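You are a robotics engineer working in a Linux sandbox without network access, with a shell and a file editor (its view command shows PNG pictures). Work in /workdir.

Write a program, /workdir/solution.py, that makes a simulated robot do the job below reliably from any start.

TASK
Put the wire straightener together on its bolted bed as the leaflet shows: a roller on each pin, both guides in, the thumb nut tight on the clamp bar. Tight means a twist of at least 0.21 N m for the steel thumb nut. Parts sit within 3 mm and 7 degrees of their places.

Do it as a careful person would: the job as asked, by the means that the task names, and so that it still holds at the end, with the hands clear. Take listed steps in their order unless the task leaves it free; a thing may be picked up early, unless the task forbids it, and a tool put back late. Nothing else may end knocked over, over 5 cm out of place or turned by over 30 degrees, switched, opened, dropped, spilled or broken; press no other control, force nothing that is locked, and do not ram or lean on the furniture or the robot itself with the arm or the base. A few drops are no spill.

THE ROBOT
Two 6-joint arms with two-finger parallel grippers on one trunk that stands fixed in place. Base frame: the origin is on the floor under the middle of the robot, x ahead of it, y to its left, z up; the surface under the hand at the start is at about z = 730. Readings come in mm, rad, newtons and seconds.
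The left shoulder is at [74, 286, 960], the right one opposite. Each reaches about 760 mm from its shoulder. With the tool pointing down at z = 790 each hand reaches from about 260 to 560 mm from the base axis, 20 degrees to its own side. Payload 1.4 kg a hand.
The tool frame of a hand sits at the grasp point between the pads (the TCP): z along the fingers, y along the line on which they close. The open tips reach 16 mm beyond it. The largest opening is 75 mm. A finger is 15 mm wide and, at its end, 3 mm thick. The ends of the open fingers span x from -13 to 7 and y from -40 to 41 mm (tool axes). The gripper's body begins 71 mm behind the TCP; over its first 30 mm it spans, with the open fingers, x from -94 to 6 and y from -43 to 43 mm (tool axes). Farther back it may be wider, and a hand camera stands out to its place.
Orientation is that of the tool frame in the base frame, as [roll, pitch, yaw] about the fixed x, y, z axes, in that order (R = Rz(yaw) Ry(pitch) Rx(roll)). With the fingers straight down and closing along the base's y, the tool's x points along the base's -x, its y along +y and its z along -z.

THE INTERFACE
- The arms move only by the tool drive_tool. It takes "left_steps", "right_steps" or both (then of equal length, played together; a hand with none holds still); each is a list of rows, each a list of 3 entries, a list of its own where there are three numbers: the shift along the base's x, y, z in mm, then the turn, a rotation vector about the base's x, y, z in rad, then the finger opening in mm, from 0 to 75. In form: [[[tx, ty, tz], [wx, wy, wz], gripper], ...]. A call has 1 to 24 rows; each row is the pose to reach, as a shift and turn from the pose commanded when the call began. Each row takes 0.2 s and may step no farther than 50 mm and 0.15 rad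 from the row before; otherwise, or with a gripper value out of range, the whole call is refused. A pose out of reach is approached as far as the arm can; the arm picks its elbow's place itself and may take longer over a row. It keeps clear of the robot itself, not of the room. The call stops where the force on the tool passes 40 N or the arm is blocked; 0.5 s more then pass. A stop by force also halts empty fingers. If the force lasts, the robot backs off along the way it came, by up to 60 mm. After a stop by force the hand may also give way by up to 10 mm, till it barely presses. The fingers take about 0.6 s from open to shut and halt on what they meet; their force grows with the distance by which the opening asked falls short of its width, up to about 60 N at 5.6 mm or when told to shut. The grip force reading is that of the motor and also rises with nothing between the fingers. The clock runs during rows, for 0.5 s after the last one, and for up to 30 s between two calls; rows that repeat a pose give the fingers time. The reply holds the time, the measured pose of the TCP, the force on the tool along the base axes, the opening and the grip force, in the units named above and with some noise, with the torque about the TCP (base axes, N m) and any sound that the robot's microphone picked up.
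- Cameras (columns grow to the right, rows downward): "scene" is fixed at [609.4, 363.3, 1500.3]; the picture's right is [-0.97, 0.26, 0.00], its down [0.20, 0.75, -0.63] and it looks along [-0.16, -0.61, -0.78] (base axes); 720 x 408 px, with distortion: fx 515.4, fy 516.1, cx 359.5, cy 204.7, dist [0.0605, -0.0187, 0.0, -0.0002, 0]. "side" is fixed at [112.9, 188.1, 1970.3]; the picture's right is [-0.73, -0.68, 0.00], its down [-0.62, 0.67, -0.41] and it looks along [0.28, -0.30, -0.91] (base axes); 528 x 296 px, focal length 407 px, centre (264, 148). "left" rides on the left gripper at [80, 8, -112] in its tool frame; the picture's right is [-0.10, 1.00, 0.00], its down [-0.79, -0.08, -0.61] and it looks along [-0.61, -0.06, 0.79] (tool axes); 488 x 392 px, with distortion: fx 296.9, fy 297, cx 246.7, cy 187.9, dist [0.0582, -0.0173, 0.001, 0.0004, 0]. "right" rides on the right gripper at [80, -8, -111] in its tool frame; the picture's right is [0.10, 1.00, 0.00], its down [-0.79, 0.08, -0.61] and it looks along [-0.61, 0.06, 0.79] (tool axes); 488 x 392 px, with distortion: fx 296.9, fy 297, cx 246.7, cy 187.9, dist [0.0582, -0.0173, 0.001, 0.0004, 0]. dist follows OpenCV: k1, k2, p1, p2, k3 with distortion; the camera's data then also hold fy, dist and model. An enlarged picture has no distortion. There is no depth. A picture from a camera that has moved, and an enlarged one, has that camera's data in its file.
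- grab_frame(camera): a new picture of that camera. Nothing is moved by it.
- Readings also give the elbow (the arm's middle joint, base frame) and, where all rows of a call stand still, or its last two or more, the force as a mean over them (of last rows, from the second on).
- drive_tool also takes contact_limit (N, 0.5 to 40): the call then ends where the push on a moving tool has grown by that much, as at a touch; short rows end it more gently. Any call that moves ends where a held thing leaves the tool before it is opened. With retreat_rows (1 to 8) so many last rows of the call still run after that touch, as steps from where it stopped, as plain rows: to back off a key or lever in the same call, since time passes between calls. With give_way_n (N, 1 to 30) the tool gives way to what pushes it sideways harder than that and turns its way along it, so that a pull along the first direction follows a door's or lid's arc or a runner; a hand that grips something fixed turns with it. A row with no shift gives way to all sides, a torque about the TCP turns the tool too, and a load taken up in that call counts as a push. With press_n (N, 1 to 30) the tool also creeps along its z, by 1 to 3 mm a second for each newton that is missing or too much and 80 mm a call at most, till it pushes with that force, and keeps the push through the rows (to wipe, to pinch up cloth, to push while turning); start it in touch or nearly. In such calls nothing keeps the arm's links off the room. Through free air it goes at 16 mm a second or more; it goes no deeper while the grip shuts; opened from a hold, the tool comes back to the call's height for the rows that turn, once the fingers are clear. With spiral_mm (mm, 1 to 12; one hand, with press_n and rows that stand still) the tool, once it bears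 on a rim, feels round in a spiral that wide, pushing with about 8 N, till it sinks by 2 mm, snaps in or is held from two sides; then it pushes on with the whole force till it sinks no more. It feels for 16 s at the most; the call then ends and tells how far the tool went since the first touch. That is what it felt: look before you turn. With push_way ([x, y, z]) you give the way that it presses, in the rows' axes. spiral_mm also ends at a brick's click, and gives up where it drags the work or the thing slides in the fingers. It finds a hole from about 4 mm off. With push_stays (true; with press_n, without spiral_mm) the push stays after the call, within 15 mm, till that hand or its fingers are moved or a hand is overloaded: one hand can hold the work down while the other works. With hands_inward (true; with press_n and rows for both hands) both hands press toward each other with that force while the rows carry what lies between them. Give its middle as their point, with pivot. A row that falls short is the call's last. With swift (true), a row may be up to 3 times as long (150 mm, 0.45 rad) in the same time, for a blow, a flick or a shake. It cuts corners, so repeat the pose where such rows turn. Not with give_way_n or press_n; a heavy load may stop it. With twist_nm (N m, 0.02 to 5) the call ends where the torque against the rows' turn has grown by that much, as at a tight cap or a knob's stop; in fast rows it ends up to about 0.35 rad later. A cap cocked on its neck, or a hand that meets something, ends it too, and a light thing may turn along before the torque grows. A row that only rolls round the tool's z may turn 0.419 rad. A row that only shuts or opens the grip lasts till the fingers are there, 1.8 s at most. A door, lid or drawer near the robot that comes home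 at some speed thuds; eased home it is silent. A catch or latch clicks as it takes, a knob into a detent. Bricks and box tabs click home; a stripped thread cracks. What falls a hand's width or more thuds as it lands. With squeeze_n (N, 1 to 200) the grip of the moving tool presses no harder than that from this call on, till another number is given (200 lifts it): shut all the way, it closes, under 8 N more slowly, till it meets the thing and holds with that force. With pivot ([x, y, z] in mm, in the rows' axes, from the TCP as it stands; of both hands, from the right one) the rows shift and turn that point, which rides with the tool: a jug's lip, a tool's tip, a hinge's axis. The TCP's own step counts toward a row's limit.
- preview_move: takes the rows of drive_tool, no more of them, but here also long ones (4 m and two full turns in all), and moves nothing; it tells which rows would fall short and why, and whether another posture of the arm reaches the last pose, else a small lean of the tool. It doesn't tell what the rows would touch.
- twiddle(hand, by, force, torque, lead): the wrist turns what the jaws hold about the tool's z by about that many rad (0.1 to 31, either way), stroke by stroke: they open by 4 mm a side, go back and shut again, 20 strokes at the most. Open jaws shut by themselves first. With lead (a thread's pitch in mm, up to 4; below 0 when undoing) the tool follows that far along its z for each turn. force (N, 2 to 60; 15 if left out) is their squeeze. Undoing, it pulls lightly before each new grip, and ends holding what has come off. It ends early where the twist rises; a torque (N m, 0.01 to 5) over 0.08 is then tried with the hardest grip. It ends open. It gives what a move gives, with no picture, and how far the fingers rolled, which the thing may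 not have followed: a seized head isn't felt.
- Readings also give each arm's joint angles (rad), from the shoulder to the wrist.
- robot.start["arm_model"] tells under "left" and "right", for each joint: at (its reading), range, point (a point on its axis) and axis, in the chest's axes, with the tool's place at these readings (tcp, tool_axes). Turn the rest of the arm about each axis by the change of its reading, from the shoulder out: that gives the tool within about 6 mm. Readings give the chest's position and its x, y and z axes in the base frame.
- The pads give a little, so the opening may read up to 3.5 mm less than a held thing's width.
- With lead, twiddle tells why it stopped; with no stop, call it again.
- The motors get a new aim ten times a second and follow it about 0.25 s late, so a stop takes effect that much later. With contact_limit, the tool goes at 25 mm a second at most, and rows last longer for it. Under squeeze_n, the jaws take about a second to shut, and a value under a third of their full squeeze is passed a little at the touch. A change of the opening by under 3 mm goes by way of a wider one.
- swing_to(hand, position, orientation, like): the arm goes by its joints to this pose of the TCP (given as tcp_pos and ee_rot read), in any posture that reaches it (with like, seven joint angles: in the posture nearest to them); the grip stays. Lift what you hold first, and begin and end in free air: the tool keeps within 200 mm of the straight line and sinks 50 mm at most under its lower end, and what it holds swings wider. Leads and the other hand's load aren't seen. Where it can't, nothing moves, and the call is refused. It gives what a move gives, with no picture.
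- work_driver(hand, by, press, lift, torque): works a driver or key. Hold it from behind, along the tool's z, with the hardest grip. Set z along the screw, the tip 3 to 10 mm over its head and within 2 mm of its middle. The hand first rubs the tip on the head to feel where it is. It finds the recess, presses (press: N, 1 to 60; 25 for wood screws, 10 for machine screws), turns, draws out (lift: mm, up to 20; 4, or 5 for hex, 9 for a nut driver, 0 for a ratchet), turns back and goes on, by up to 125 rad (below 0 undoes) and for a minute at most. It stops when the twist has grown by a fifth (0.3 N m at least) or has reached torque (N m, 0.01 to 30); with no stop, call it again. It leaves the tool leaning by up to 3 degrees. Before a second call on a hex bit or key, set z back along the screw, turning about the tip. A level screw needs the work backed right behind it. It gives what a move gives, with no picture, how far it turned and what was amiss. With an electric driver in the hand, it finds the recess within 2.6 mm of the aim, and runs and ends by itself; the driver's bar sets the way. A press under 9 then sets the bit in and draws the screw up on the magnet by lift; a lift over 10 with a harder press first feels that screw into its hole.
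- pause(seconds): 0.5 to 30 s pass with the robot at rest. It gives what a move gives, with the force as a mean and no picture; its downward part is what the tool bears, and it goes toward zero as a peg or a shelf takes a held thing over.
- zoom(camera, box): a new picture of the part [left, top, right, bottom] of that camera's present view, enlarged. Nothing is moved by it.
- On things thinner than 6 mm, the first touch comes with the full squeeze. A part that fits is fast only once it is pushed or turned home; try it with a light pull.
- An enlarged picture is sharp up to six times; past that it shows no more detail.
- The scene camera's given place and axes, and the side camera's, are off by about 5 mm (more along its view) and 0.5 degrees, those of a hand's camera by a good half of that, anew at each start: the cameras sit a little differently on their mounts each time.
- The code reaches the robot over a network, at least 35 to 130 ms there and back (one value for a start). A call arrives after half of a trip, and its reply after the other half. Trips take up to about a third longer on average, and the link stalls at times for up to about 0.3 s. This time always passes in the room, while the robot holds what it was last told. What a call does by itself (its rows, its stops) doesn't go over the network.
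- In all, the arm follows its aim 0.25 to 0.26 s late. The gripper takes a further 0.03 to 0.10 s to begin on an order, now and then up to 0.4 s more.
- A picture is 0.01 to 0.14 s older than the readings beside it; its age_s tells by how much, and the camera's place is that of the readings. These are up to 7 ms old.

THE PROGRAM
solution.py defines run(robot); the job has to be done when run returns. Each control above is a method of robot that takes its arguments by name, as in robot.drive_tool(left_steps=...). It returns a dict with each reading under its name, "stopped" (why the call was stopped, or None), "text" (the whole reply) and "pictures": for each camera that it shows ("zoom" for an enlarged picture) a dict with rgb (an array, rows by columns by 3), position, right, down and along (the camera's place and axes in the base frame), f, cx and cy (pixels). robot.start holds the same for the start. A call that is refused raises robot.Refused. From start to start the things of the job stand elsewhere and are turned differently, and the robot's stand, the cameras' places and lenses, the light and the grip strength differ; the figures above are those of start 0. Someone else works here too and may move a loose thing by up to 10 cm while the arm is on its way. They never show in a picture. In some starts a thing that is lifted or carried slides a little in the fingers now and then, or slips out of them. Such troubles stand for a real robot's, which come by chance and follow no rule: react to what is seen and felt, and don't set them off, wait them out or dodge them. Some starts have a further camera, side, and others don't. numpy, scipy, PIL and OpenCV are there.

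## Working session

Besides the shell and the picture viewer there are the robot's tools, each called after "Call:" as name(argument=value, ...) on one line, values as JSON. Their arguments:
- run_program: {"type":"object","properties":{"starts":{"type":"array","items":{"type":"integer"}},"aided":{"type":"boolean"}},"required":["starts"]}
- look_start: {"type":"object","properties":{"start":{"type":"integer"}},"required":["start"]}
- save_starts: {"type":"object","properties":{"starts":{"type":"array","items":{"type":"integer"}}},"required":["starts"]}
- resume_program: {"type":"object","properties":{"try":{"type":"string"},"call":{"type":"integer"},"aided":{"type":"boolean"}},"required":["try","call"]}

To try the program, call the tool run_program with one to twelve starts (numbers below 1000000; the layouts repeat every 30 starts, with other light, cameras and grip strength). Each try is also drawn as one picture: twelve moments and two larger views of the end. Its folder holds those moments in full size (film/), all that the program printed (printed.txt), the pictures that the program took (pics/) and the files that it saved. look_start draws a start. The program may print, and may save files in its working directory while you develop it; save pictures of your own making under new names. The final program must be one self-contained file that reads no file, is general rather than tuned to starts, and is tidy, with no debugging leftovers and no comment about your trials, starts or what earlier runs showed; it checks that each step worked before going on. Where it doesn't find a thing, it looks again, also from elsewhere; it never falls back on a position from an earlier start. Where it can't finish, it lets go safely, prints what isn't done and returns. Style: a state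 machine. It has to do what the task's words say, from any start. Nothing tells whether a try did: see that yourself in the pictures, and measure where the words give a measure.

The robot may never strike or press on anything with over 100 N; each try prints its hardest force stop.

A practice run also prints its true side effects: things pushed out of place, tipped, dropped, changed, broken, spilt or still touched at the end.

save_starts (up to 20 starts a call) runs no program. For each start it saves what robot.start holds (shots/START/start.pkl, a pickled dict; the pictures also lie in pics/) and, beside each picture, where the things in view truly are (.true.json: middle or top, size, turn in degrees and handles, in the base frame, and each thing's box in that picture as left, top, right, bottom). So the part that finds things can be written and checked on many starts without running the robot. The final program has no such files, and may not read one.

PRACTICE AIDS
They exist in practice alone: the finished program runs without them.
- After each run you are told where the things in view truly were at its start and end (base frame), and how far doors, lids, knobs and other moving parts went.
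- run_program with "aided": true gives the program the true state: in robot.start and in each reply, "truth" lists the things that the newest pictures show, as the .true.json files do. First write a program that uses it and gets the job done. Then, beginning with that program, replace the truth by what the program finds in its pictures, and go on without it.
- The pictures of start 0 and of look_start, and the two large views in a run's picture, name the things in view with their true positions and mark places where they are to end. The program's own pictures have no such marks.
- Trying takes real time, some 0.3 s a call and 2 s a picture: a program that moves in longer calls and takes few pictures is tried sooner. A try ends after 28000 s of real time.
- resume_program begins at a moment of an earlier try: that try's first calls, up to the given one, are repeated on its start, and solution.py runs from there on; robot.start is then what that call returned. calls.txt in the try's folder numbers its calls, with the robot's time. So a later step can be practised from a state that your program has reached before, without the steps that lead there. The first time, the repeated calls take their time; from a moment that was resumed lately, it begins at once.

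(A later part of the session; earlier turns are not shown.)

```bash
cd /workdir && sed -n 481,946p src/p7_*.py
```

```text
            found = self.racked_pins(view) + self.finds([view], [seat.kind], fallen=True)
            self.leads = sift(found, self.things, 0.5, 1)
        return State.CHOOSE

    def confirm(self):
        """Looks at a lead from two sides, to see whether a missing part is there and how it lies."""
        lead = self.leads.pop(0)
        arm, solids, views = self.nearest_arm(lead.at), BED.solids + self.solids(), []
        self.plan = Plan(arm=arm)
        for azimuth in (-35, 35):
            if self.look_down(arm, lead.at, azimuth, 70):
                points = lead.at + (30 + max(lead.kind.size) / 2) * np.array([X, -X, Y, -Y])
                views.append(self.hand_view(arm, points).behind(solids))
        kinds = self.missing([ROLLER, NUT]) if lead.kind in (ROLLER, NUT) else [lead.kind]
        if views:
            found = [thing for kind in kinds
                     for thing in closer_look([views[0], views[-1]], kind, lead, solids)]
            found.append(Thing(lead.kind, lead.pose, min(lead.score - 0.2, 0.49)))
        else:
            found = [lead]
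        for thing in sift(found, self.things)[:1]:
            thing.top_unknown = thing.kind is GUIDE and not upright(thing.pose)
            sure = thing.score > SURE - 0.06 * (thing.kind is PIN)
            (self.loose if sure else self.doubtful).append(thing)
        return State.CHOOSE

    def find_top(self):
        """Tells the ends of a fallen guide apart by its hole, which lies nearer the top."""
        guide = next(thing for thing in self.loose if thing.top_unknown)
        arm = self.nearest_arm(guide.at)
        self.plan = Plan(arm=arm, thing=guide)
        outward = np.arctan2(*(guide.at - arm.shoulder[:3, 3])[1::-1])
        flat = abs(guide.pose[2, 0]) > 0.7
        azimuth = 0 if flat else np.clip(wrap(yaw_of(guide.pose) - outward, np.pi) / DEG, -70, 70)
        for tilt in (5, 15) if flat else (25, 15):
            self.overlook(arm, guide.at, azimuth, tilt, distance=55)
            lead = hole_lead(self.sight_thing(arm, guide, 14), guide.pose)
            if abs(lead) > 0.04:
                guide.pose = guide.pose @ about(X, np.pi * (lead < 0))
                guide.top_unknown = False
                return State.CHOOSE
        raise Setback("the guide's hole does not show")

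    def choose(self):
        """Picks the next step: for a part, an arm and a grip, and if need be a stopover."""
        seat = self.next_seat
        if seat is None:
            return State.INSPECT
        if seat.thing:
            self.plan = Plan(arm=self.plan.arm, thing=seat.thing, seat=seat)
            return State.TIGHTEN if seat.checked else State.CHECK
        self.leads = [lead for lead in self.leads if self.missing([lead.kind])
                      and not any(overlap(lead, thing) for thing in self.loose)]
        things = [thing for thing in self.loose if thing.kind is seat.kind]
        if self.leads:
            return State.CONFIRM
        if not things:
            return State.SEARCH
        if any(thing.top_unknown for thing in things):
            return State.FIND_TOP
        plans = (self.plans_for([thing for thing in things if on_bed(thing.at)], seat)
                 or self.plans_for(things, seat) or self.clearing_plans(things))
        if not plans or self.setbacks[seat] > MOST_SETBACKS:
            self.loose = [thing for thing in self.loose if thing not in things]
            raise Setback(f"no {seat.kind.name} can be brought to its place")
        self.plan = min(plans, key=lambda plan: plan.cost + 0.7 * (plan.arm is not self.plan.arm))
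        self.setbacks[seat] += self.plan.seat is not seat
        return State.APPROACH

    def plans_for(self, things, seat):
        """The ways to bring one of these things to a seat: straight, or else by a stopover."""
        pairs = [(thing, self.obstacles(thing)) for thing in things]
        plans = [best_plan(pick_choices([arm], thing, solids), thing, seat, solids)
                 for thing, solids in pairs if upright(thing.pose) for arm in self.arms]
        return [plan for plan in plans if plan.arm] or self.stopovers_for(things)

    def stopovers_for(self, things):
        """The ways to set one of these things down on a better place."""
        plans = []
        for thing in things:
            solids, seat = self.obstacles(thing), self.free_seat(thing.kind)
            choices = (pick_choices(self.arms, thing, solids, rough=upright(thing.pose))
                       or pick_choices(self.arms, thing, solids, rough=True))
            plans.append(stopover_plan(choices, self.arms, thing, seat, solids, self.room))
        return [plan for plan in plans if plan.arm]

    def clearing_plans(self, things):
        """The ways to set aside a part that keeps the hands from one of these things."""
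        others = [other for other in self.loose
                  if other.kind in PARTS and not other.top_unknown and other not in things]
        for thing, radius in itertools.product(things, (60, 120, 200)):
            near = [other for other in others if norm(other.at - thing.at) < radius]
            if near and pick_choices(self.arms, thing, self.obstacles(thing, *near), rough=True):
                culprits = [other for other in near if pick_choices(
                    self.arms, thing, self.obstacles(thing, other), rough=True)]
                return self.stopovers_for(culprits or near)
        return []

    # ---- the states: taking a part

    def approach(self):
        """Brings the hand over the part and finds the part with the hand's camera."""
        arm, thing = self.plan.arm, self.plan.thing
        tool = thing.pose @ self.plan.grip
        back = (CARRY_HEIGHT - apply(tool, FINGERTIP)[:, 2].min()) / -tool[2, 2]
        back *= 1 if tool[2, 0] < 0.2 else 0.5
        self.bring(arm, tool @ shift(0, 0, -back), self.plan.width + PICK_ROOM)
        before = thing.pose
        self.sight_thing(arm, thing, 14)
        change = between(before, thing.pose)
        if norm(change[:2]) > 8 or norm(change[3:]) > 12 * DEG:
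            self.setbacks[self.next_seat] += 0.3
            thing.pose = shift(0, 0, -change[2]) @ thing.pose
            return State.CHOOSE
        return State.GRASP

    def grasp(self):
        """Looks again from just above the part, takes it and lifts it."""
        arm, thing, grip = self.plan.arm, self.plan.thing, self.plan.grip
        bite = thing.corners[:, 2].max() - apply(thing.pose @ grip, FINGERTIP)[:, 2].min()
        arm.glide(shift(0, 0, bite + 6) @ thing.pose @ grip, 20)
        self.sight_thing(arm, thing, 5)
        tool = thing.pose @ grip
        arm.settle(shift(0, 0, bite + 2) @ tool, apply(tool, PINCH), 1.8)
        arm.settle(tool, apply(tool, PINCH), 1.3, 8, 2)
        if apply(arm.tool, PINCH)[2] > apply(tool, PINCH)[2] + 5:
            self.loose.remove(thing)
            raise Setback(f"the hand does not get down to the {thing.kind.name}")
        self.taken_with, self.hold = arm.tool, inv(arm.tool) @ thing.pose
        self.hold = shift(0, -self.hold[1, 3], 0) @ self.hold
        arm.set_fingers(0, squeeze_n=60)
        self.loose.remove(thing)
        if not self.holding(arm):
            raise Setback(f"the fingers missed the {thing.kind.name}")
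        arm.load = apply(self.hold, thing.kind.corners)
        if thing.kind is PIN:
            arm.glide(shift(0, 0, 18) @ tool, 5, 0, False)
        arm.glide(arm.clear(tool, self.room), 20, 0)
        return State.CARRY

    def carry(self):
        """Takes the part over its seat or its stopover."""
        arm, seat = self.plan.arm, self.plan.seat
        if not self.holding(arm):
            raise Setback(f"the {seat.kind.name} slipped out")
        if seat.kind is NUT and seat in self.seats:
            self.plan.goal = self.plan.goal @ about(Z, self.sweep(arm, self.plan.goal, self.plan.grip, 3)[1])
        arm.travel(self.goal_tool(0), self.room)
        if seat not in self.seats:
            return State.SET_DOWN
        self.sight_bed(arm)
        self.touch = None
        self.probe = Search({BLOCK: (0.7, 6), ROLLER: 0.6}.get(seat.kind, 1.2))
        return State.INSERT

    def set_down(self):
        """Sets the part down on the table, to take it again with another grip."""
        arm, thing = self.plan.arm, self.plan.thing
        self.sight_hold(arm)
        if self.hold_changed():
            return self.replan(None)
        arm.glide(self.goal_tool(-8), 20)
        arm.trace([self.goal_tool(-8), self.goal_tool(3)])
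        thing.pose = self.plan.seat.pose
        if thing.kind is BLOCK and not upright(thing.pose):
            return State.TOPPLE
        self.loose.append(thing)
        self.let_go(arm, self.plan.width + 2 * RELEASE_ROOM, thing.kind.bite + 6)
        return State.CHOOSE if self.setbacks[self.next_seat] <= MOST_SETBACKS else State.FINISH

    def topple(self):
        """Leans the slide block, which stands on its long side, so that it falls flat when let go."""
        arm, block = self.plan.arm, self.plan.thing
        start, foot = self.goal_tool(1), block.at * (1, 1, 0)

        def leant(axis, angle):
            return motion(np.r_[0, 0, 0, axis * angle * DEG], foot + np.cross(axis, Z) * BLOCK.size[2] / 2)

        axes = [block.pose[:3, 0], -block.pose[:3, 0]]
        ends = np.array([leant(axis, 35) @ start for axis in axes])
        best = effort(arm, ends, self.plan.width + RELEASE_ROOM, self.obstacles()).argmin()
        arm.trace([start, ends[best]], 4)
        arm.set_fingers(self.plan.width + RELEASE_ROOM)
        arm.load = np.empty((0, 3))
        arm.glide(ends[best] @ shift(0, 0, -35), 6)
        self.let_go(arm, arm.opening, 10)
        fallen = leant(axes[best], 90) @ block.pose
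        self.leads = [Thing(BLOCK, fallen, 0.5, fallen[:3, 3] + 200 * Z)]
        return State.CHOOSE

    # ---- the states: fitting a part

    def insert(self):
        """Lines the part up above its seat and tries whether it goes in."""
        arm, seat = self.plan.arm, self.plan.seat
        self.sight_hold(arm)
        if self.hold_changed():
            arm.glide(arm.clear(arm.tool, self.room), 20)
            return self.replan(seat)
        if self.touch is None:
            self.draw_hold_nearer(arm, self.farness[arm, seat.kind])
        else:
            self.learn_from_miss(arm)
        if self.probe.misses >= MOST_MISSES:
            raise Setback(f"the {seat.kind.name} does not go in")
        arm.glide(self.goal_tool(-13), 12)
        view = self.sight_bed(arm)
        if seat.host:
            self.sight_host(view, seat)
        if arm.links_for(self.goal_tool(0))[1] > LONGEST_SPAN:
            raise Setback(f"the {seat.kind.name}'s place is out of this hand's reach")
        aim = self.probe.aim
        arm.glide(self.goal_tool(-8, aim), 4)
        arm.glide(self.goal_tool(-3, aim), 4)
        arm.trace([self.goal_tool(-3, aim), self.goal_tool(7.5, aim)])
        depth, needed = self.sight_depth(arm), 2.5
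        if 2 < depth < 4.8 and seat.kind is not NUT:
            arm.trace([self.goal_tool(7.5, aim), self.goal_tool(11.5, aim)])
            depth, needed = self.sight_depth(arm), depth + 1.5
        elif depth <= needed and seat.kind is BLOCK:
            depth = self.slide_across(arm, aim)
        if depth > needed:
            return {BAR: State.LOWER_BAR, NUT: State.THREAD}.get(seat.kind, State.LOWER)
        arm.glide(self.goal_tool(-14, aim), 8)
        return State.INSERT

    def slide_across(self, arm, aim):
        """Slides the block over the rim on which it stands, toward its slot. Gives its depth then."""
        touch = self.touch
        off = (self.lower_end(touch) - self.plan.seat.mouth)[0]
        across = aim - X[:2] * (off + 2 * np.sign(off))
        arm.trace([self.goal_tool(7.5, aim), self.goal_tool(4, aim), self.goal_tool(4, across),
                   self.goal_tool(7.5, across)], 1)
        depth, self.touch = self.sight_depth(arm), touch
        return depth

    def lower(self):
        """Takes the part on down, and sees that it has gone along."""
        arm, seat = self.plan.arm, self.plan.seat
        aside = self.eased_aside(arm)
        arm.trace([self.goal_tool(7, aside), self.goal_tool(seat.depth + 2.5, aside)], 3)
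        if self.sight_depth(arm) > seat.depth / 2 + 1:
            return State.RELEASE
        arm.glide(self.goal_tool(-14, aside), 4)
        return State.INSERT

    def lower_bar(self):
        """Takes the bar down the stud, and turns it a little where it comes to rest on a lug."""
        arm = self.plan.arm
        aside, stud = self.eased_aside(arm), self.plan.seat.mouth

        def turned(angle, depth):
            return motion(np.r_[0, 0, 0, Z * angle * DEG], stud) @ self.goal_tool(depth, aside)

        last = turned(0, 7)
        for angle in (0, 2.5, -2.5, 5, -5):
            arm.trace([last, turned(angle, 17), turned(angle, 26.5)], 3)
            last = turned(angle, 26.5)
            if self.sight_depth(arm) > 21.3:
                arm.trace([last, turned(0, 27.5)])
                return State.RELEASE
        raise Setback("the clamp bar does not go between the lugs")

    def thread(self):
        """Starts the nut on the stud's thread."""
        arm = self.plan.arm
        grip = inv(self.hold)
        pose = self.goal_tool(8.5, self.eased_aside(arm)) @ self.hold
        arm.trace([arm.tool, pose @ grip])
        self.swing(arm, pose, grip, 0, self.sweep(arm, pose, grip)[0], shut=True)
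        return State.RELEASE

    def release(self):
        """Lets go of the part in its seat and draws the hand back."""
        seat, thing = self.plan.seat, self.plan.thing
        if not self.holding(self.plan.arm):
            raise Setback(f"the {seat.kind.name} slipped out")
        seat.thing, thing.pose = thing, seat.place
        self.let_go(self.plan.arm, self.plan.width + RELEASE_ROOM, seat.kind.bite + 4)
        return State.CHECK

    def check(self):
        """Looks whether the part sits in its place."""
        arm, seat, thing = self.plan.arm, self.plan.seat, self.plan.seat.thing
        found = self.examine(arm, seat)
        off = between(seat.place, found.pose)
        if seated(seat, found):
            if seat.kind is NUT:
                thing.pose = shift(STUD, found.pose[2, 3])
            seat.checked = True
            for each in self.arms:
                each.shunned = []
            return State.CHOOSE
        if found.support > 0.4 and seat.kind is BLOCK and abs(off[0]) < 2 and off[2] < 8 \
                and self.setbacks[seat] < MOST_SETBACKS:
            self.setbacks[seat] += 0.5
            thing.pose = found.pose
            return State.SHOVE
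        seat.thing = None
        if found.support < 0.5:
            raise Setback(f"the {seat.kind.name} is not in its place")
        self.note_setback()
        thing.pose = found.pose
        self.loose.append(thing)
        return State.CHOOSE

    def shove(self):
        """With shut fingers, pushes the block off the end guide on which one end of it rests."""
        seat, block = self.plan.seat, self.plan.seat.thing
        downhill = Y * np.sign(block.pose[1, 2])
        tools = facing(*np.array(list(itertools.product(AZIMUTHS, TILTS))).T)
        fingers = np.einsum("nij,pj->npi", tools[:, :3, :3], hand_points(0))
        fingers[..., 2] -= fingers[..., 2].min(1, keepdims=True)
        lead = (fingers @ downhill).max(1, where=fingers[..., 2] < 12, initial=-99)
        tools[:, :3, 3] = seat.pose[:3, 3] - downhill * (BLOCK.size[0] / 2 + lead[:, None])
        tools[:, 0, 3] -= tools[:, 0, :3] @ FINGERTIP[:2].mean(0)
        tools[:, 2, 3] = END_GUIDE_TOP + 4.5 - (tools[:, 2, :3] @ FINGERTIP.T).min(1)
        starts, ends = shift(downhill * (block.at @ downhill - 9)) @ tools, shift(downhill * 11) @ tools
        costs = np.array([effort(arm, starts, 0, self.obstacles(), 20) + strain(arm, ends)
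                          + 2 * (arm is not self.plan.arm) for arm in self.arms])
        if np.isinf(costs.min()):
            raise Setback("the slide block rests on an end guide")
        which, best = np.unravel_index(costs.argmin(), costs.shape)
        arm, start, end = self.arms[which], starts[best], ends[best]
        self.plan.arm = arm
        self.bring(arm, start, 0.0)
        arm.glide(shift(0, 0, 22) @ start)
        self.sight_bed(arm)
        arm.settle(start, apply(start, PINCH), 1.5, 6, 2)
        arm.trace([start, end])
        arm.trace([end, shift(downhill * -8) @ tools[best]], 4)
        block.pose = seat.place
        self.let_go(arm, 0, 15)
        arm.set_fingers(75)
        return State.CHECK

    # ---- the states: the thumb nut

    def sweep(self, arm, pose, grip, limit=7):
        """The least and the most that the nut can be turned from a pose with one grip on it,
        within a limit to the effort."""
        turns = np.arange(-140, 141, 5) * DEG
        solids = self.obstacles(next(seat.thing for seat in self.seats if seat.kind is NUT))
        cost = effort(arm, pose @ about(Z, turns) @ grip, NUT_OPENING + 3, solids, 8)
        blocked, best = np.r_[-1, np.flatnonzero(cost > limit), len(turns)], cost.argmin()
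        if cost[best] > limit:
            return 0.0, 0.0
        return turns[blocked[blocked < best].max() + 1], turns[blocked[blocked > best].min() - 1]

    def swing(self, arm, pose, grip, start, end, shut):
        """Takes the hand round the stud from one turn to another; if shut, down the thread too.
        Gives the twist with which the nut bears against that."""
        turns = start + (end - start) * eased(rows_needed(np.r_[0, 0, 0, 0, 0, end - start], 1, 0.14))
        arm.follow([shift(0, 0, shut * THREAD_PITCH * (turn - start) / (2 * np.pi))
                    @ pose @ about(Z, turn) @ grip for turn in turns], 2 if shut else 1, not shut)
        force = self.room.base[:3, :3] @ arm.reply[arm.side + "_wrist_force"]
        return arm.reply[arm.side + "_moment"][2] + np.cross(arm.tool[:3, 3] - pose[:3, 3], force)[2] / 1000

    def widest_sweep(self, seat):
        """The arm and the grip that turn the nut the farthest in a stroke, and that stroke."""
        found = []
        tools = next(grips(Thing(NUT, seat.pose)))[1][:len(TILTS)]
        for arm, tool, tilt in ((arm, *pair) for arm in self.arms for pair in zip(tools, TILTS)):
            grip = about(Z, np.arctan2(*(seat.mouth - arm.shoulder[:3, 3])[1::-1])) @ inv(seat.pose) @ tool
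            low, high = self.sweep(arm, seat.pose, grip)
            found.append((high - low - 2 * abs(tilt) + 30 * DEG * (arm is self.plan.arm), arm, grip, low, high))
        return max(found, key=lambda sweep: sweep[0] if sweep[4] > sweep[3] else -np.inf)[1:]

    def tighten(self):
        """Runs the nut down stroke by stroke, and at the end by short steps until it is tight."""
        seat = self.next_seat
        nut = seat.thing
        arm, grip, low, high = self.widest_sweep(seat)
        self.plan = Plan(0, arm, NUT.size[0], grip, seat.pose, nut, seat)
        self.bring(arm, nut.pose @ about(Z, high) @ grip, NUT_OPENING)
        arm.glide(shift(0, 0, 16) @ nut.pose @ about(Z, high) @ grip)
        self.sight_bed(arm)
        arm.settle(nut.pose @ about(Z, high) @ grip, nut.at, 2)
        drop, twists, rise = THREAD_PITCH * (high - low) / (2 * np.pi), [0.08], 0
        for stroke in range(int(14 / max(drop, 0.1))):
            if stroke % 3 == 0:
                self.sight_nut(arm, nut, 1 if stroke == 0 else 0.5)
            left = nut.at[2] - seat.pose[2, 3] - drop
            ready = nut.pose @ about(Z, high) @ grip
            if norm(twist_of(arm.tool @ inv(ready), nut.at)[:3]) > 3.2:
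                arm.settle(ready, nut.at, 2)
            arm.set_fingers(0, squeeze_n=50)
            if not self.holding(arm):
                raise Setback("the fingers missed the thumb nut")
            steps = int((high - low) / (28 * DEG)) + 1 if left < 0.8 or rise > 0.15 else 1
            turns = np.linspace(high, low, steps + 1)
            for start, end in zip(turns, turns[1:]):
                twist = self.swing(arm, nut.pose, grip, start, end, shut=True)
                last, rise = rise, twist - min(np.median(twists), 0.15)
                twists.append(twist)
                nut.pose = shift(0, 0, THREAD_PITCH * (end - start) / (2 * np.pi)) @ nut.pose
                if left < 2.5 and (rise > NUT_TWIST or min(last, rise) > NUT_HELD_TWIST):
                    self.tight, nut.pose = True, seat.pose
                    self.let_go(arm, NUT_OPENING, NUT.bite + 4)
                    return State.CHOOSE
            arm.set_fingers(NUT_OPENING)
            self.swing(arm, nut.pose, grip, low, high, shut=False)
        raise Setback("the thumb nut does not get tight")

    def sight_nut(self, arm, nut, trust):
        """Measures how far down the stud the nut is."""
        self.sight_bed(arm)
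        view = self.hand_view(arm, nut.corners + 3 * Z).behind(self.solids(nut))
        found = fit(view, NUT.shape, nut.pose, spread(1.5, 2, 1, 1), (8, 5, 3, 2, 1.4, 1))
        if found.support > 0.5:
            nut.pose = shift(STUD, nut.at[2] + trust * (found.pose[2, 3] - nut.at[2]))

    # ---- the states: ending

    def inspect(self):
        """Looks over the finished straightener; its topmost parts vouch for those beneath."""
        arm = self.plan.arm
        self.overlook(arm, RAIL_TOP * Z, 0)
        for seat in self.seats:
            if seat.kind in (ROLLER, GUIDE) and not seated(seat, self.examine(arm, seat)):
                seat.checked = False
                return State.CHOOSE
        return State.FINISH

    def recover(self):
        """Gets the hand clear after a setback: with its part to a stopover, or else empty."""
        arm, setbacks = self.plan.arm, self.setbacks[self.next_seat]
        if setbacks > MOST_SETBACKS + 4 or setbacks > MOST_SETBACKS and not (arm and len(arm.load)):
            return State.FINISH
        if self.room is None:
            return State.LOCATE
        if min(len(each.sightings) for each in self.arms) < 3:
            return State.CALIBRATE
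        if arm and len(arm.load) and self.holding(arm):
            arm.glide(arm.clear(arm.tool, self.room), 12)
            return self.replan(None)
        if arm and arm.parked is None:
            if len(arm.load):
                self.plan.thing.pose = arm.tool @ self.hold
            self.let_go(arm, arm.opening or arm.gap + RELEASE_ROOM, 10)
        return State.SURVEY

    def finish(self):
        """Tells what is not done, and takes the hands clear."""
        for seat in self.seats:
            if not seat.checked:
                print(f"Not done: a {seat.kind.name} is not in its place.")
        if not self.tight:
            print("Not done: the thumb nut is not tight.")
        for arm in self.arms if self.room else ():
            if arm.parked is None:
                self.let_go(arm, arm.opening or arm.gap + RELEASE_ROOM, 10)
                self.park(arm, arm.rests[-1])
        return State.DONE


def seated(seat, found):
    """Whether a fit has a part in its seat. The nut may still be up on its thread."""
    off = between(seat.place, found.pose)
    aside, height = (3.5, 11) if seat.kind is NUT else (2.8, 2.6)
    return (found.support > 0.42 and found.shown > 0.3 and norm(off[:2]) < aside
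            and -2.8 < off[2] < height and norm(off[3:5]) < 2.5 * DEG)


def run(robot):
    Job(robot).work()
```

```bash
cd /workdir && cat src/debug.py; cat src/ed.py; cat /tmp/tw.py
```

```text
# ---- dev only
import os, pickle, time, traceback
np.set_printoptions(precision=1, suppress=True, linewidth=200)
_L = open('log.txt', 'w', buffering=1); _REC = []; _S = dict(n=0, t=0, truth=[], job=None, pic=None)
_print = print
def log(*a): _print(f"{_S['n']:4d} {_S['t']:6.1f}", *a, file=_L)
def _tw(t): return f"[{t[0]:.1f} {t[1]:.1f} {t[2]:.1f} | {t[3]/DEG:.1f} {t[4]/DEG:.1f} {t[5]/DEG:.1f}]"
def _pp(T): return f"({T[0,3]:.1f} {T[1,3]:.1f} {T[2,3]:.1f} yaw {yaw_of(T)/DEG:.0f} lean {np.arccos(min(1,abs(T[2,2])))/DEG:.1f})"
class _Robot:
    def __init__(s, r): s._r = r; s.start = r.start; s.Refused = r.Refused
    def __getattr__(s, name):
        def call(**k):
            r = getattr(s._r, name)(**k); _S['n'] += 1; _S['t'] = r.get('time_s', _S['t'])
            if r.get('truth'): _S['truth'] = r['truth']
            if r.get('pictures'): _S['pic'] = _S['n'] + 1
            if r.get('stopped'): log('  STOPPED', r['stopped'])
            for l in r['text'].split('\n'):
                if any(w in l.lower() for w in ('reach', 'would meet', 'sound', 'heard', 'thud', 'click', 'crack', 'felt', 'fell')): log('  TEXT', l[:300])
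            _S['text'] = r['text']
            return r
        return call
def _slim(v):
    v = copy.copy(v); v.soft = None; v.rgb = None; return v.__dict__ | dict(screens=[(s.corners, s.planes) for s in v.screens])
def _name(shape): return next((k for k, v in globals().items() if getattr(v, 'shape', None) is shape), 'BED' if shape is BED else 'other')
_depth = [0]
def _wrapfit():
    global fit, locate, find_camera
    f0, l0, c0 = fit, locate, find_camera
    def fit(view, shape, guess, doubt, *a, **k):
        r = f0(view, shape, guess, doubt, *a, **k)
        if not _depth[0] and _S['job'] and _S['state'] != 'survey':
            log('  fit', _name(shape), f'pic {_S["pic"]} sup {r.support:.2f} shown {r.shown:.2f}', _tw(between(guess, r.pose)), 'sd', _tw(np.minimum(r.doubt, 99)))
            _REC.append(dict(pic=_S['pic'], view=_slim(view), shape=_name(shape), guess=guess, pose=r.pose, doubt=doubt, args=(a, k), support=r.support))
        return r
    def locate(view, kind, poses, *a, **k):
        _depth[0] += 1; r = l0(view, kind, poses, *a, **k); _depth[0] -= 1
        if _S['state'] != 'survey':
            log('  locate', kind.name, f'pic {_S["pic"]} score {r.score:.2f}', _tw(between(poses[len(poses) // 2], r.pose)), _pp(r.pose))
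            _REC.append(dict(pic=_S['pic'], view=_slim(view), shape=_name(kind.shape), guess=poses[len(poses) // 2], pose=r.pose, support=r.score))
        return r
    def find_camera(view, doubt, wide=False):
        before = view.pose; _depth[0] += 1; r = c0(view, doubt, wide); _depth[0] -= 1
        log('  camera', f'pic {_S["pic"]} wide {wide} sup {r.support:.2f} shown {r.shown:.2f}', _tw(twist_of(inv(r.pose), apply(before, (0, 0, 135)))), 'sd', _tw(np.minimum(r.doubt, 99)))
        _REC.append(dict(pic=_S['pic'], view=_slim(view), shape='BED', guess=np.eye(4), pose=np.eye(4), before=before, support=r.support))
        return r
_wrapfit()
def _wrapmove(name):
    f0 = getattr(Arm, name)
    def f(self, goal, *a, **k):
        r = f0(self, goal, *a, **k)
        if name == 'travel': goal = self.clear(goal, *a, **k)
        log('  ' + name, self.side[0], _pp(goal), 'miss', _tw(twist_of(self.tool @ inv(goal), apply(goal, PINCH))), 'F', np.array(self.reply[self.side + '_wrist_force']), 'gap', self.gap)
        return r
    setattr(Arm, name, f)
for _n in ('travel', 'glide'): _wrapmove(_n)
def _wrapfingers():
    f0 = Arm.set_fingers
    def f(self, opening, **k):
        t = self.tool; r = f0(self, opening, **k)
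        log('  fingers', opening, '->', self.gap, self.reply[self.side + '_grasp_force'], 'N, hand moved', _tw(between(t, self.tool))); return r
    Arm.set_fingers = f
_wrapfingers()
def _true(job, kinds=None):
    out = []
    for t in _S['truth']:
        if kinds is None or kinds.split()[-1] in t['name']:
            out.append(f"{t['name'].split()[-1]} {apply(job.room.base, t['centre'])} yaw {t['yaw'] + yaw_of(job.room.base) / DEG:.0f} tilt {t['tilt']}")
    return out
def _truth(job, name, at=None):
    near = [t for t in _S['truth'] if name.split()[-1] in t['name']]
    near = sorted(near, key=lambda t: norm(apply(job.room.base, t['centre'])[:2] - (job.plan.arm.tool[:2, 3] if at is None else at)))[:1]
    return [f"truth {apply(job.room.base, t['centre'])} yaw {t['yaw'] + yaw_of(job.room.base) / DEG:.0f} tilt {t['tilt']}" for t in near]
def _wrapjob():
    d0, s0, w0, h0 = Job.sight_depth, Job.sight_seat, Job.swing, Job.sight_hold
    def sight_depth(self, arm):
        r = d0(self, arm); k = self.plan.seat.kind; P = arm.tool @ self.hold
        log('  DEPTH', k.name.split()[-1], f'try {self.probe.misses} aim', self.probe.aim, f'seen {r:.1f}', (self.lower_end(self.touch) - self.plan.seat.mouth)[:2], f'kin {self.plan.seat.rim + k.size[2] / 2 - P[2, 3]:.1f}', *_truth(self, k.name)); return r
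    def sight_seat(self, view, seat):
        _depth[0] += 1; r = s0(self, view, seat); _depth[0] -= 1
        log('  SEAT', seat.kind.name.split()[-1], f'pic {_S["pic"]} sup {r.support:.2f} shown {r.shown:.2f}', _tw(between(seat.place, r.pose)), f'ev {r.evidence:.0f}', seated(seat, r), *_truth(self, seat.kind.name, seat.place[:2, 3]))
        _REC.append(dict(pic=_S['pic'], view=_slim(view.behind(BED.solids + self.solids(seat.thing))), shape=_name(seat.kind.shape), guess=seat.place, pose=r.pose, support=r.support)); return r
    def swing(self, arm, pose, grip, a, b, shut):
        r = w0(self, arm, pose, grip, a, b, shut)
        if shut: log('  NUT', f'{a / DEG:.0f}..{b / DEG:.0f} z {pose[2, 3]:.1f} Mz {r:.2f}', _tw(twist_of(arm.tool @ inv(pose @ about(Z, b) @ grip), pose[:3, 3])), 'gap', arm.gap, *_truth(self, 'nut'))
        return r
    def sight_hold(self, arm):
        global fit
        f1, got, before = fit, [], self.hold
        def fit(view, *a, **k): r = f1(view, *a, **k); got.append((r, view)); return r
        _depth[0] += 1
        try: h0(self, arm)
        finally: fit = f1; _depth[0] -= 1
        log('  HOLD', self.plan.thing.kind.name.split()[-1], f'pic {_S["pic"]} sups', ' '.join(f'{r.support:.2f}/{r.evidence:.0f}' for r, _ in got), 'change', _tw(between(before, self.hold)), 'now', _pp(arm.tool @ self.hold), *_truth(self, self.plan.thing.kind.name))
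        _REC.append(dict(pic=_S['pic'], view=_slim(got[0][1]), shape=_name(self.plan.thing.kind.shape), guess=before, pose=self.hold, support=got[0][0].support, hold=True))
    Job.sight_depth, Job.sight_seat, Job.swing, Job.sight_hold = sight_depth, sight_seat, swing, sight_hold
_wrapjob()
def _wrapmore():
    global hole_lead
    h0 = hole_lead
    def hole_lead(view, pose):
        r = h0(view, pose); log('  HOLE', f'pic {_S["pic"]} lead {r:.3f}', pose[:3, 2]); return r
_wrapmore()
def _wrapboth():
    global in_both
    b0 = in_both
    def in_both(views, kind, poses, doubt):
        _depth[0] += 1; st = _S['state']; _S['state'] = 'survey'; r = b0(views, kind, poses, doubt); _depth[0] -= 1; _S['state'] = st
        log('  BOTH', kind.name.split()[-1], f'z {poses[0][2, 3]:.0f} axis z {poses[0][2, 2]:.2f} x {poses[0][2, 0]:.0f} -> {r.score:.2f}', _pp(r.pose))
        _REC.append(dict(pic=_S['pic'], view=_slim(views[1]), other=_slim(views[0]), shape=_name(kind.shape), guess=poses[0], pose=r.pose, support=r.score)); return r
_wrapboth()
_MOVES = []
def _wrapjoints():
    f0, s0, l0 = Arm.follow, Arm.send, Job.learn_from_miss
    def send(self, aims, **k):
        _S['aims'] = backward(np.array(aims))[0]; return s0(self, aims, **k)
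    def follow(self, tools, rest=2, free=True):
        a = dict(n=_S['n'], side=self.side, start=self.joints.copy(), links=self.links.copy(), targets=self.links_for(np.array(tools))[0], sag=self.sag.copy(), rest=rest, free=free, load=len(self.load) > 0, state=_S['state'])
        f0(self, tools, rest, free); _MOVES.append(a | dict(aims=_S['aims'], end=self.joints.copy(), end_links=self.links.copy(), force=self.reply[self.side + '_wrist_force']))
    def learn_from_miss(self, arm):
        a = self.lower_end(self.touch) - self.plan.seat.mouth; l0(self, arm)
        log('  TOUCH', a, '->', self.lower_end(self.touch) - self.plan.seat.mouth, f'farness {self.farness[arm, self.plan.seat.kind]:.1f}')
    Arm.follow, Arm.send, Job.learn_from_miss = follow, send, learn_from_miss
_wrapjoints()
def _short(t): return f'{t.kind.name.split()[-1][:3]}{"" if t.pose[2, 2] > .99 else "~"} {t.at[0]:.0f},{t.at[1]:.0f},{t.at[2]:.0f} {t.score:.2f};'
def run(robot):
    robot = _Robot(robot); _S['state'] = 'survey'; t0 = time.process_time()
    job = _S['job'] = Job(robot)
    if 'prepare' in globals(): prepare(job)
    state = State.LOCATE
    try:
        while state is not State.DONE:
            if _S['t'] > globals().get('CAP', 1700) and state is not State.FINISH: log('CAP'); print('time cap'); state = State.FINISH
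            _S['state'] = 'survey' if state in (State.LOCATE, State.SEARCH) else state.name.lower(); log(state.name, f'cpu {time.process_time() - t0:.0f}')
            plan, count = job.plan, len(job.loose); new = job.step(state)
            if new is State.RECOVER: log('  SETBACK', _S.get('said'), *(_truth(job, plan.thing.kind.name) if plan.thing else []))
            if state in (State.SURVEY, State.SEARCH): log('  leads', *map(_short, job.leads), 'missing', *[k.name for k in job.missing(PARTS)])
            if state is State.SURVEY: log('  things', *map(_short, job.loose))
            if state is State.CONFIRM: log('  CONFIRMED', *[_short(t) + ' '.join(_truth(job, t.kind.name, t.at[:2])) for t in job.loose[count:]])
            if job.plan is not plan and job.plan.grip is not None:
                p = job.plan; log('  PLAN', p.thing.kind.name, p.arm.side, f'cost {p.cost:.1f} width {p.width:.0f} pick', _pp(p.thing.pose @ p.grip), 'place', _pp(p.goal @ p.grip), 'seat' if p.seat in job.seats else 'STOPOVER')
            if state in (State.APPROACH,) and _S['truth']: log('  ', *_truth(job, job.plan.thing.kind.name))
            if state is State.LOCATE and job.room: log('  ROOM', job.room.near_edge, job.room.right_edge, _pp(job.room.easel))
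            if state is State.CALIBRATE: [log('  ERRORS', a.side, a.errors[:6] / DEG, a.errors[6:9]) for a in job.arms]
            if state is State.INSPECT: pickle.dump([(s.kind.name, s.place, s.thing and s.thing.pose) for s in job.seats], open('seats.pkl', 'wb'))
            state = new
    except Exception:
        log(traceback.format_exc()); print(traceback.format_exc()[-600:])
    pickle.dump(_REC, open('rec.pkl', 'wb')); pickle.dump(_MOVES, open('moves.pkl', 'wb')); log('END', f'cpu {time.process_time() - t0:.0f}')
def print(*a): _S['said'] = ' '.join(map(str, a)); _print(*a)
def sub(part, old, new):
    import glob
    path = glob.glob(f'/workdir/src/{part}*.py')[0]
    s = open(path).read(); assert s.count(old) == 1, (path, old[:60], s.count(old)); open(path, 'w').write(s.replace(old, new))
import sys;sys.path.insert(0,'/workdir/src')
from rec import *
TW=shift(0,0,5)@about(X,np.pi);ims=[]
for f in sorted(glob.glob('/workdir/runs/0[23]*/rec.pkl')):
    run=f.split('/')[-2]
    try:R=load(run)
    except Exception: continue
    for r in R:
        if r['shape']=='NUT' and abs(r['pose'][2,2])<.5 and r['support']>.44 and not r.get('hold'):
            try:v=view_of(run,r)
            except Exception: continue
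            d=spread(5,1,.1,15);out=[]
            for P in (r['pose'],r['pose']@TW):
                F=fit(v,NUT.shape,P,d,(2,1.4,1,.7));out.append((rated(v,NUT,F).score,F.evidence,F.pose))
            print(len(ims),run,r['pic'],'other' in r,*[f'{a:.2f}/{b:.0f}' for a,b,_ in out])
            e=v.excerpt(r['pose'][:3,3],26,4);ims.append(cv2.resize(draw(e,[(NUT.shape,max(out,key=lambda o:o[0])[2])],1,text=len(ims)),(200,200)))
mosaic(ims,7)
```

```bash
cd /workdir && grep -v -E "  (glide|travel|camera|fit|fingers) " runs/034_start49/log.txt | awk '$2>150' | cut -c1-220 | head -120
```

```text
  86  153.3 INSERT cpu 22
  87  153.3   HOLD bar pic 88 sups 0.76/27 0.76/27 0.44/2 0.48/3 change [-0.1 0.2 -0.5 | 0.0 0.1 0.1] now (34.7 1.4 75.3 yaw -91 lean 0.5) truth [34.1  2.3 75. ] yaw 90 tilt 0
  93  160.0   DEPTH bar try 0 aim [0. 0.] seen 6.5 [-0.8  0.1] kin 6.9 truth [36.1  1.3 51. ] yaw 90 tilt 0
  93  160.0 LOWER_BAR cpu 22
  95  162.8   DEPTH bar try 0 aim [0. 0.] seen 25.3 [-1.2  0.5] kin 25.8 truth [35.1  1.3 32. ] yaw 90 tilt 0
  96  164.4 RELEASE cpu 22
  99  168.4 CHECK cpu 23
 101  168.4   SEAT bar pic 102 sup 0.75 shown 0.93 [0.4 -0.1 0.3 | -0.0 0.2 0.2] ev 31 True truth [37.2  0.3 32. ] yaw 90 tilt 0
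 101  168.4 CHOOSE cpu 23
 101  168.4   PLAN thumb nut right cost 7.1 width 29 pick (-276.5 -245.5 20.9 yaw 170 lean 25.0) place (-141.1 6.2 21.4 yaw -80 lean 25.1) STOPOVER
 101  168.4 APPROACH cpu 28
 105  185.9   locate thumb nut pic 106 score 0.59 [-6.6 -0.3 -1.2 | 0.0 -0.0 1.0] (-289.3 -244.7 5.8 yaw 1 lean 0.1)
 105  185.9    truth [-283.8 -244.1    7. ] yaw 109 tilt 0
 105  185.9 GRASP cpu 28
 112  195.2 CARRY cpu 28
 112  195.2   SETBACK Setback in CARRY: the thumb nut slipped out truth [-262.7 -260.    15. ] yaw 138 tilt 74
 112  195.2 RECOVER cpu 28
 114  197.6 SURVEY cpu 28
 120  200.2   leads nut~ -262,-264,15 0.71; nut~ -57,111,16 0.42; missing thumb nut
 120  200.2   things rac -106,-169,13 0.68; ree -129,314,10 0.75; ree -29,314,9 0.74; pin -144,-165,33 0.73; pin -69,-174,33 0.73; pin -106,-170,33 0.73; pin -182,-160,33 0.72; pin -31,-179,33 0.71; rol -251,-318,6 0.75;
 120  200.2 CHOOSE cpu 37
 120  200.2 CONFIRM cpu 37
 124  215.4   BOTH nut z 8 axis z 1.00 x 0 -> 0.23 (-271.4 -271.0 8.0 yaw 0 lean 0.0)
 124  215.4   BOTH nut z 15 axis z 0.00 x 0 -> 0.56 (-268.0 -269.0 15.8 yaw -176 lean 89.9)
 124  215.4   BOTH nut z 8 axis z -1.00 x 0 -> 0.24 (-268.0 -270.8 7.1 yaw 0 lean 0.0)
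 124  215.4   CONFIRMED nut~ -268,-269,16 0.56;truth [-262.7 -264.    15. ] yaw -176 tilt 90
 124  215.4 CHOOSE cpu 39
 124  215.4   PLAN thumb nut right cost 25.1 width 15 pick (-262.6 -268.6 28.3 yaw -176 lean 20.0) place (-111.3 -60.8 28.6 yaw -150 lean 10.0) STOPOVER
 124  215.4 APPROACH cpu 42
 126  223.0   locate thumb nut pic 127 score 0.65 [1.3 0.2 -5.4 | -0.0 0.1 -179.8] (-266.8 -268.9 10.4 yaw -176 lean 90.0)
 126  223.0    truth [-262.7 -264.    15. ] yaw -176 tilt 90
 126  223.0 GRASP cpu 43
 128  225.3   locate thumb nut pic 129 score 0.50 [0.4 0.9 -1.8 | 0.0 0.0 0.5] (-266.3 -267.9 8.6 yaw -175 lean 90.0)
 133  232.9 CARRY cpu 43
 134  236.1 SET_DOWN cpu 43
 135  236.1   HOLD nut pic 136 sups 0.21/-7 0.21/-8 0.21/-7 0.11/-8 change [0.0 0.0 -0.0 | -0.0 -0.0 -0.0] now (-110.7 -59.3 84.6 yaw -150 lean 89.7) truth [-116.6  -61.3   89. ] yaw -150 tilt 90
 140  244.8 CHOOSE cpu 43
 140  244.8   PLAN thumb nut right cost 8.1 width 29 pick (-114.1 -52.8 26.1 yaw -60 lean 40.0) place (-146.4 20.9 15.8 yaw -125 lean 50.0) STOPOVER
 140  244.8 APPROACH cpu 62
 142  268.8   locate thumb nut pic 143 score 0.30 [7.5 0.3 -2.6 | -0.0 0.0 -87.3] (-102.5 -59.7 12.4 yaw -57 lean 90.0)
 142  268.8   SETBACK Setback in APPROACH: the thumb nut is not where it was truth [-111.6  -61.3   15. ] yaw -150 tilt 90
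 142  268.8    truth [-111.6  -61.3   15. ] yaw -150 tilt 90
 142  268.8 RECOVER cpu 62
 144  271.6 SURVEY cpu 62
 151  278.6   leads nut~ -110,-62,15 0.70; nut~ -58,112,17 0.43; missing thumb nut
 151  278.6   things rac -106,-169,13 0.68; ree -129,314,10 0.75; ree -29,314,9 0.74; pin -144,-165,33 0.73; pin -69,-174,33 0.73; pin -106,-170,33 0.73; pin -182,-160,33 0.72; pin -31,-179,33 0.71; rol -251,-318,6 0.75;
 151  278.6 CHOOSE cpu 72
 151  278.6 CONFIRM cpu 72
 155  296.4   BOTH nut z 8 axis z 1.00 x 0 -> 0.21 (-113.4 -71.6 7.3 yaw 0 lean 0.0)
 155  296.4   BOTH nut z 15 axis z 0.00 x 0 -> 0.71 (-111.4 -62.3 16.2 yaw 30 lean 90.0)
 155  296.4   BOTH nut z 8 axis z -1.00 x 0 -> 0.13 (-113.2 -51.4 7.2 yaw -0 lean 0.0)
 155  296.4   CONFIRMED nut~ -111,-62,16 0.71;truth [-111.6  -61.3   15. ] yaw -150 tilt 90
 155  296.4 CHOOSE cpu 73
 155  296.4   PLAN thumb nut right cost 22.2 width 15 pick (-111.3 -62.2 29.2 yaw -150 lean 10.0) place (-230.0 -29.9 28.0 yaw -90 lean 10.0) STOPOVER
 155  296.4 APPROACH cpu 95
 157  322.4   locate thumb nut pic 158 score 0.65 [2.3 -4.4 0.8 | 0.1 0.0 0.7] (-109.1 -66.7 17.0 yaw -149 lean 89.9)
 157  322.4    truth [-111.6  -61.3   15. ] yaw -150 tilt 90
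 157  322.4 CHOOSE cpu 95
 157  322.4   PLAN thumb nut right cost 11.0 width 29 pick (-113.4 -59.6 27.3 yaw -59 lean 40.0) place (-172.9 79.3 15.8 yaw -105 lean 49.9) STOPOVER
 157  322.4 APPROACH cpu 113
 159  345.9   locate thumb nut pic 160 score 0.61 [-2.1 5.9 1.6 | 0.8 0.5 0.1] (-111.2 -60.8 17.8 yaw 31 lean 89.1)
 159  345.9    truth [-111.6  -61.3   15. ] yaw -150 tilt 90
 159  345.9 CHOOSE cpu 113
 159  345.9   PLAN thumb nut left cost 24.9 width 15 pick (-109.4 -59.7 29.1 yaw -149 lean 10.0) place (-221.7 180.2 25.1 yaw -180 lean 20.0) STOPOVER
 159  345.9 APPROACH cpu 121
 164  370.5   locate thumb nut pic 165 score 0.56 [-3.4 -3.1 -1.8 | -0.8 1.4 177.8] (-114.6 -63.9 14.4 yaw -151 lean 89.9)
 164  370.5    truth [-111.6  -61.3   15. ] yaw -150 tilt 90
 164  370.5 GRASP cpu 121
 166  372.6   locate thumb nut pic 167 score 0.55 [1.0 -0.1 -0.1 | -0.2 -0.1 -0.8] (-113.6 -64.0 14.2 yaw -152 lean 89.7)
 171  380.0 CARRY cpu 122
 172  383.4 SET_DOWN cpu 122
 173  383.4   HOLD nut pic 174 sups 0.66/15 0.66/12 0.66/15 0.66/15 change [-2.2 0.2 0.1 | 1.6 -0.1 -0.3] now (-226.0 181.0 83.9 yaw -179 lean 88.9) truth [-226.6  180.2   83. ] yaw 17 tilt 89
 178  392.0 FINISH cpu 122
 181  399.4 END cpu 122
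```

```bash
cd /workdir && python3 /tmp/tw.py 2>&1 | tail -25; cat src/rec.py
```

```text
0 026_start0 450 False 0.62/18 0.37/2
1 026_start0 452 False 0.49/8 0.38/3
2 026_start17 184 False 0.66/14 0.61/10
3 026_start17 186 False 0.65/14 0.56/8
4 026_start17 202 False 0.68/22 0.42/9
5 026_start17 204 False 0.55/10 0.36/6
6 030_start19 160 True 0.15/-2 0.04/-12
7 031_start19 188 True 0.75/36 0.63/21
8 031_start19 188 True 0.75/35 0.63/21
9 031_start19 190 False 0.63/27 0.60/17
10 031_start19 192 False 0.65/27 0.59/17
11 031_start19 208 False 0.71/22 0.49/12
12 031_start19 210 False 0.60/15 0.45/8
13 034_start49 125 True 0.25/-5 0.28/-7
14 034_start49 127 False 0.65/13 0.58/13
15 034_start49 129 False 0.53/10 0.62/13
16 034_start49 156 True 0.71/24 0.27/-5
17 034_start49 158 False 0.65/11 0.73/15
18 034_start49 160 False 0.61/16 0.47/10
19 034_start49 165 False 0.55/12 0.46/6
20 034_start49 167 False 0.54/12 0.47/7
import sys;sys.path.insert(0,'/workdir/src')
from lib import *
SH={k:v.shape for k,v in list(globals().items()) if isinstance(v,Kind)};SH['BED']=BED
def load(run):
    R=pickle.load(open(f'/workdir/runs/{run}/rec.pkl','rb'))
    return R
def picfile(run,pic):
    calls=[int(l.split()[0])+1 for l in open(f'/workdir/runs/{run}/calls.txt') if 'zoom' in l or 'grab' in l]
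    files=sorted([f for f in glob.glob(f'/workdir/runs/{run}/pics/*.png') if '/000_' not in f],key=lambda f:int(os.path.basename(f).split('_')[0]))
    return files[calls.index(pic)]
def view_of(run,r):
    v=View.__new__(View);v.__dict__=dict(r['view']);v.screens=[Solid(*s) for s in v.screens]
    f=picfile(run,r['pic'])
    v.rgb=cv2.imread(f)[:,:,::-1].copy();v.soft=softened(v.rgb);return v
if __name__=='__main__':
    run=sys.argv[1];pics=list(map(int,sys.argv[2].split(',')));R=load(run);ims=[]
    k=float(sys.argv[3]) if len(sys.argv)>3 else 1
    for p in pics:
        rs=[r for r in R if r['pic']==p]
        v=view_of(run,rs[-1]);im=None
        im=draw(v,[],k,gamma=.8)
        for j,r in enumerate(rs):
            w=view_of(run,r)
            for q in w.outline(SH[r['shape']],r['pose'],250)[1]:cv2.circle(im,tuple((((q+.5)*k-.5)*16).astype(int)),12,[(0,0,255),(255,255,0),(0,255,255)][j%3],-1,cv2.LINE_AA,4)
        im=im[::-1,::-1].copy();cv2.putText(im,str(p),(4,16),0,.5,(0,255,255),1);ims.append(im)
    mosaic(ims,int(sys.argv[4]) if len(sys.argv)>4 else 3)
```

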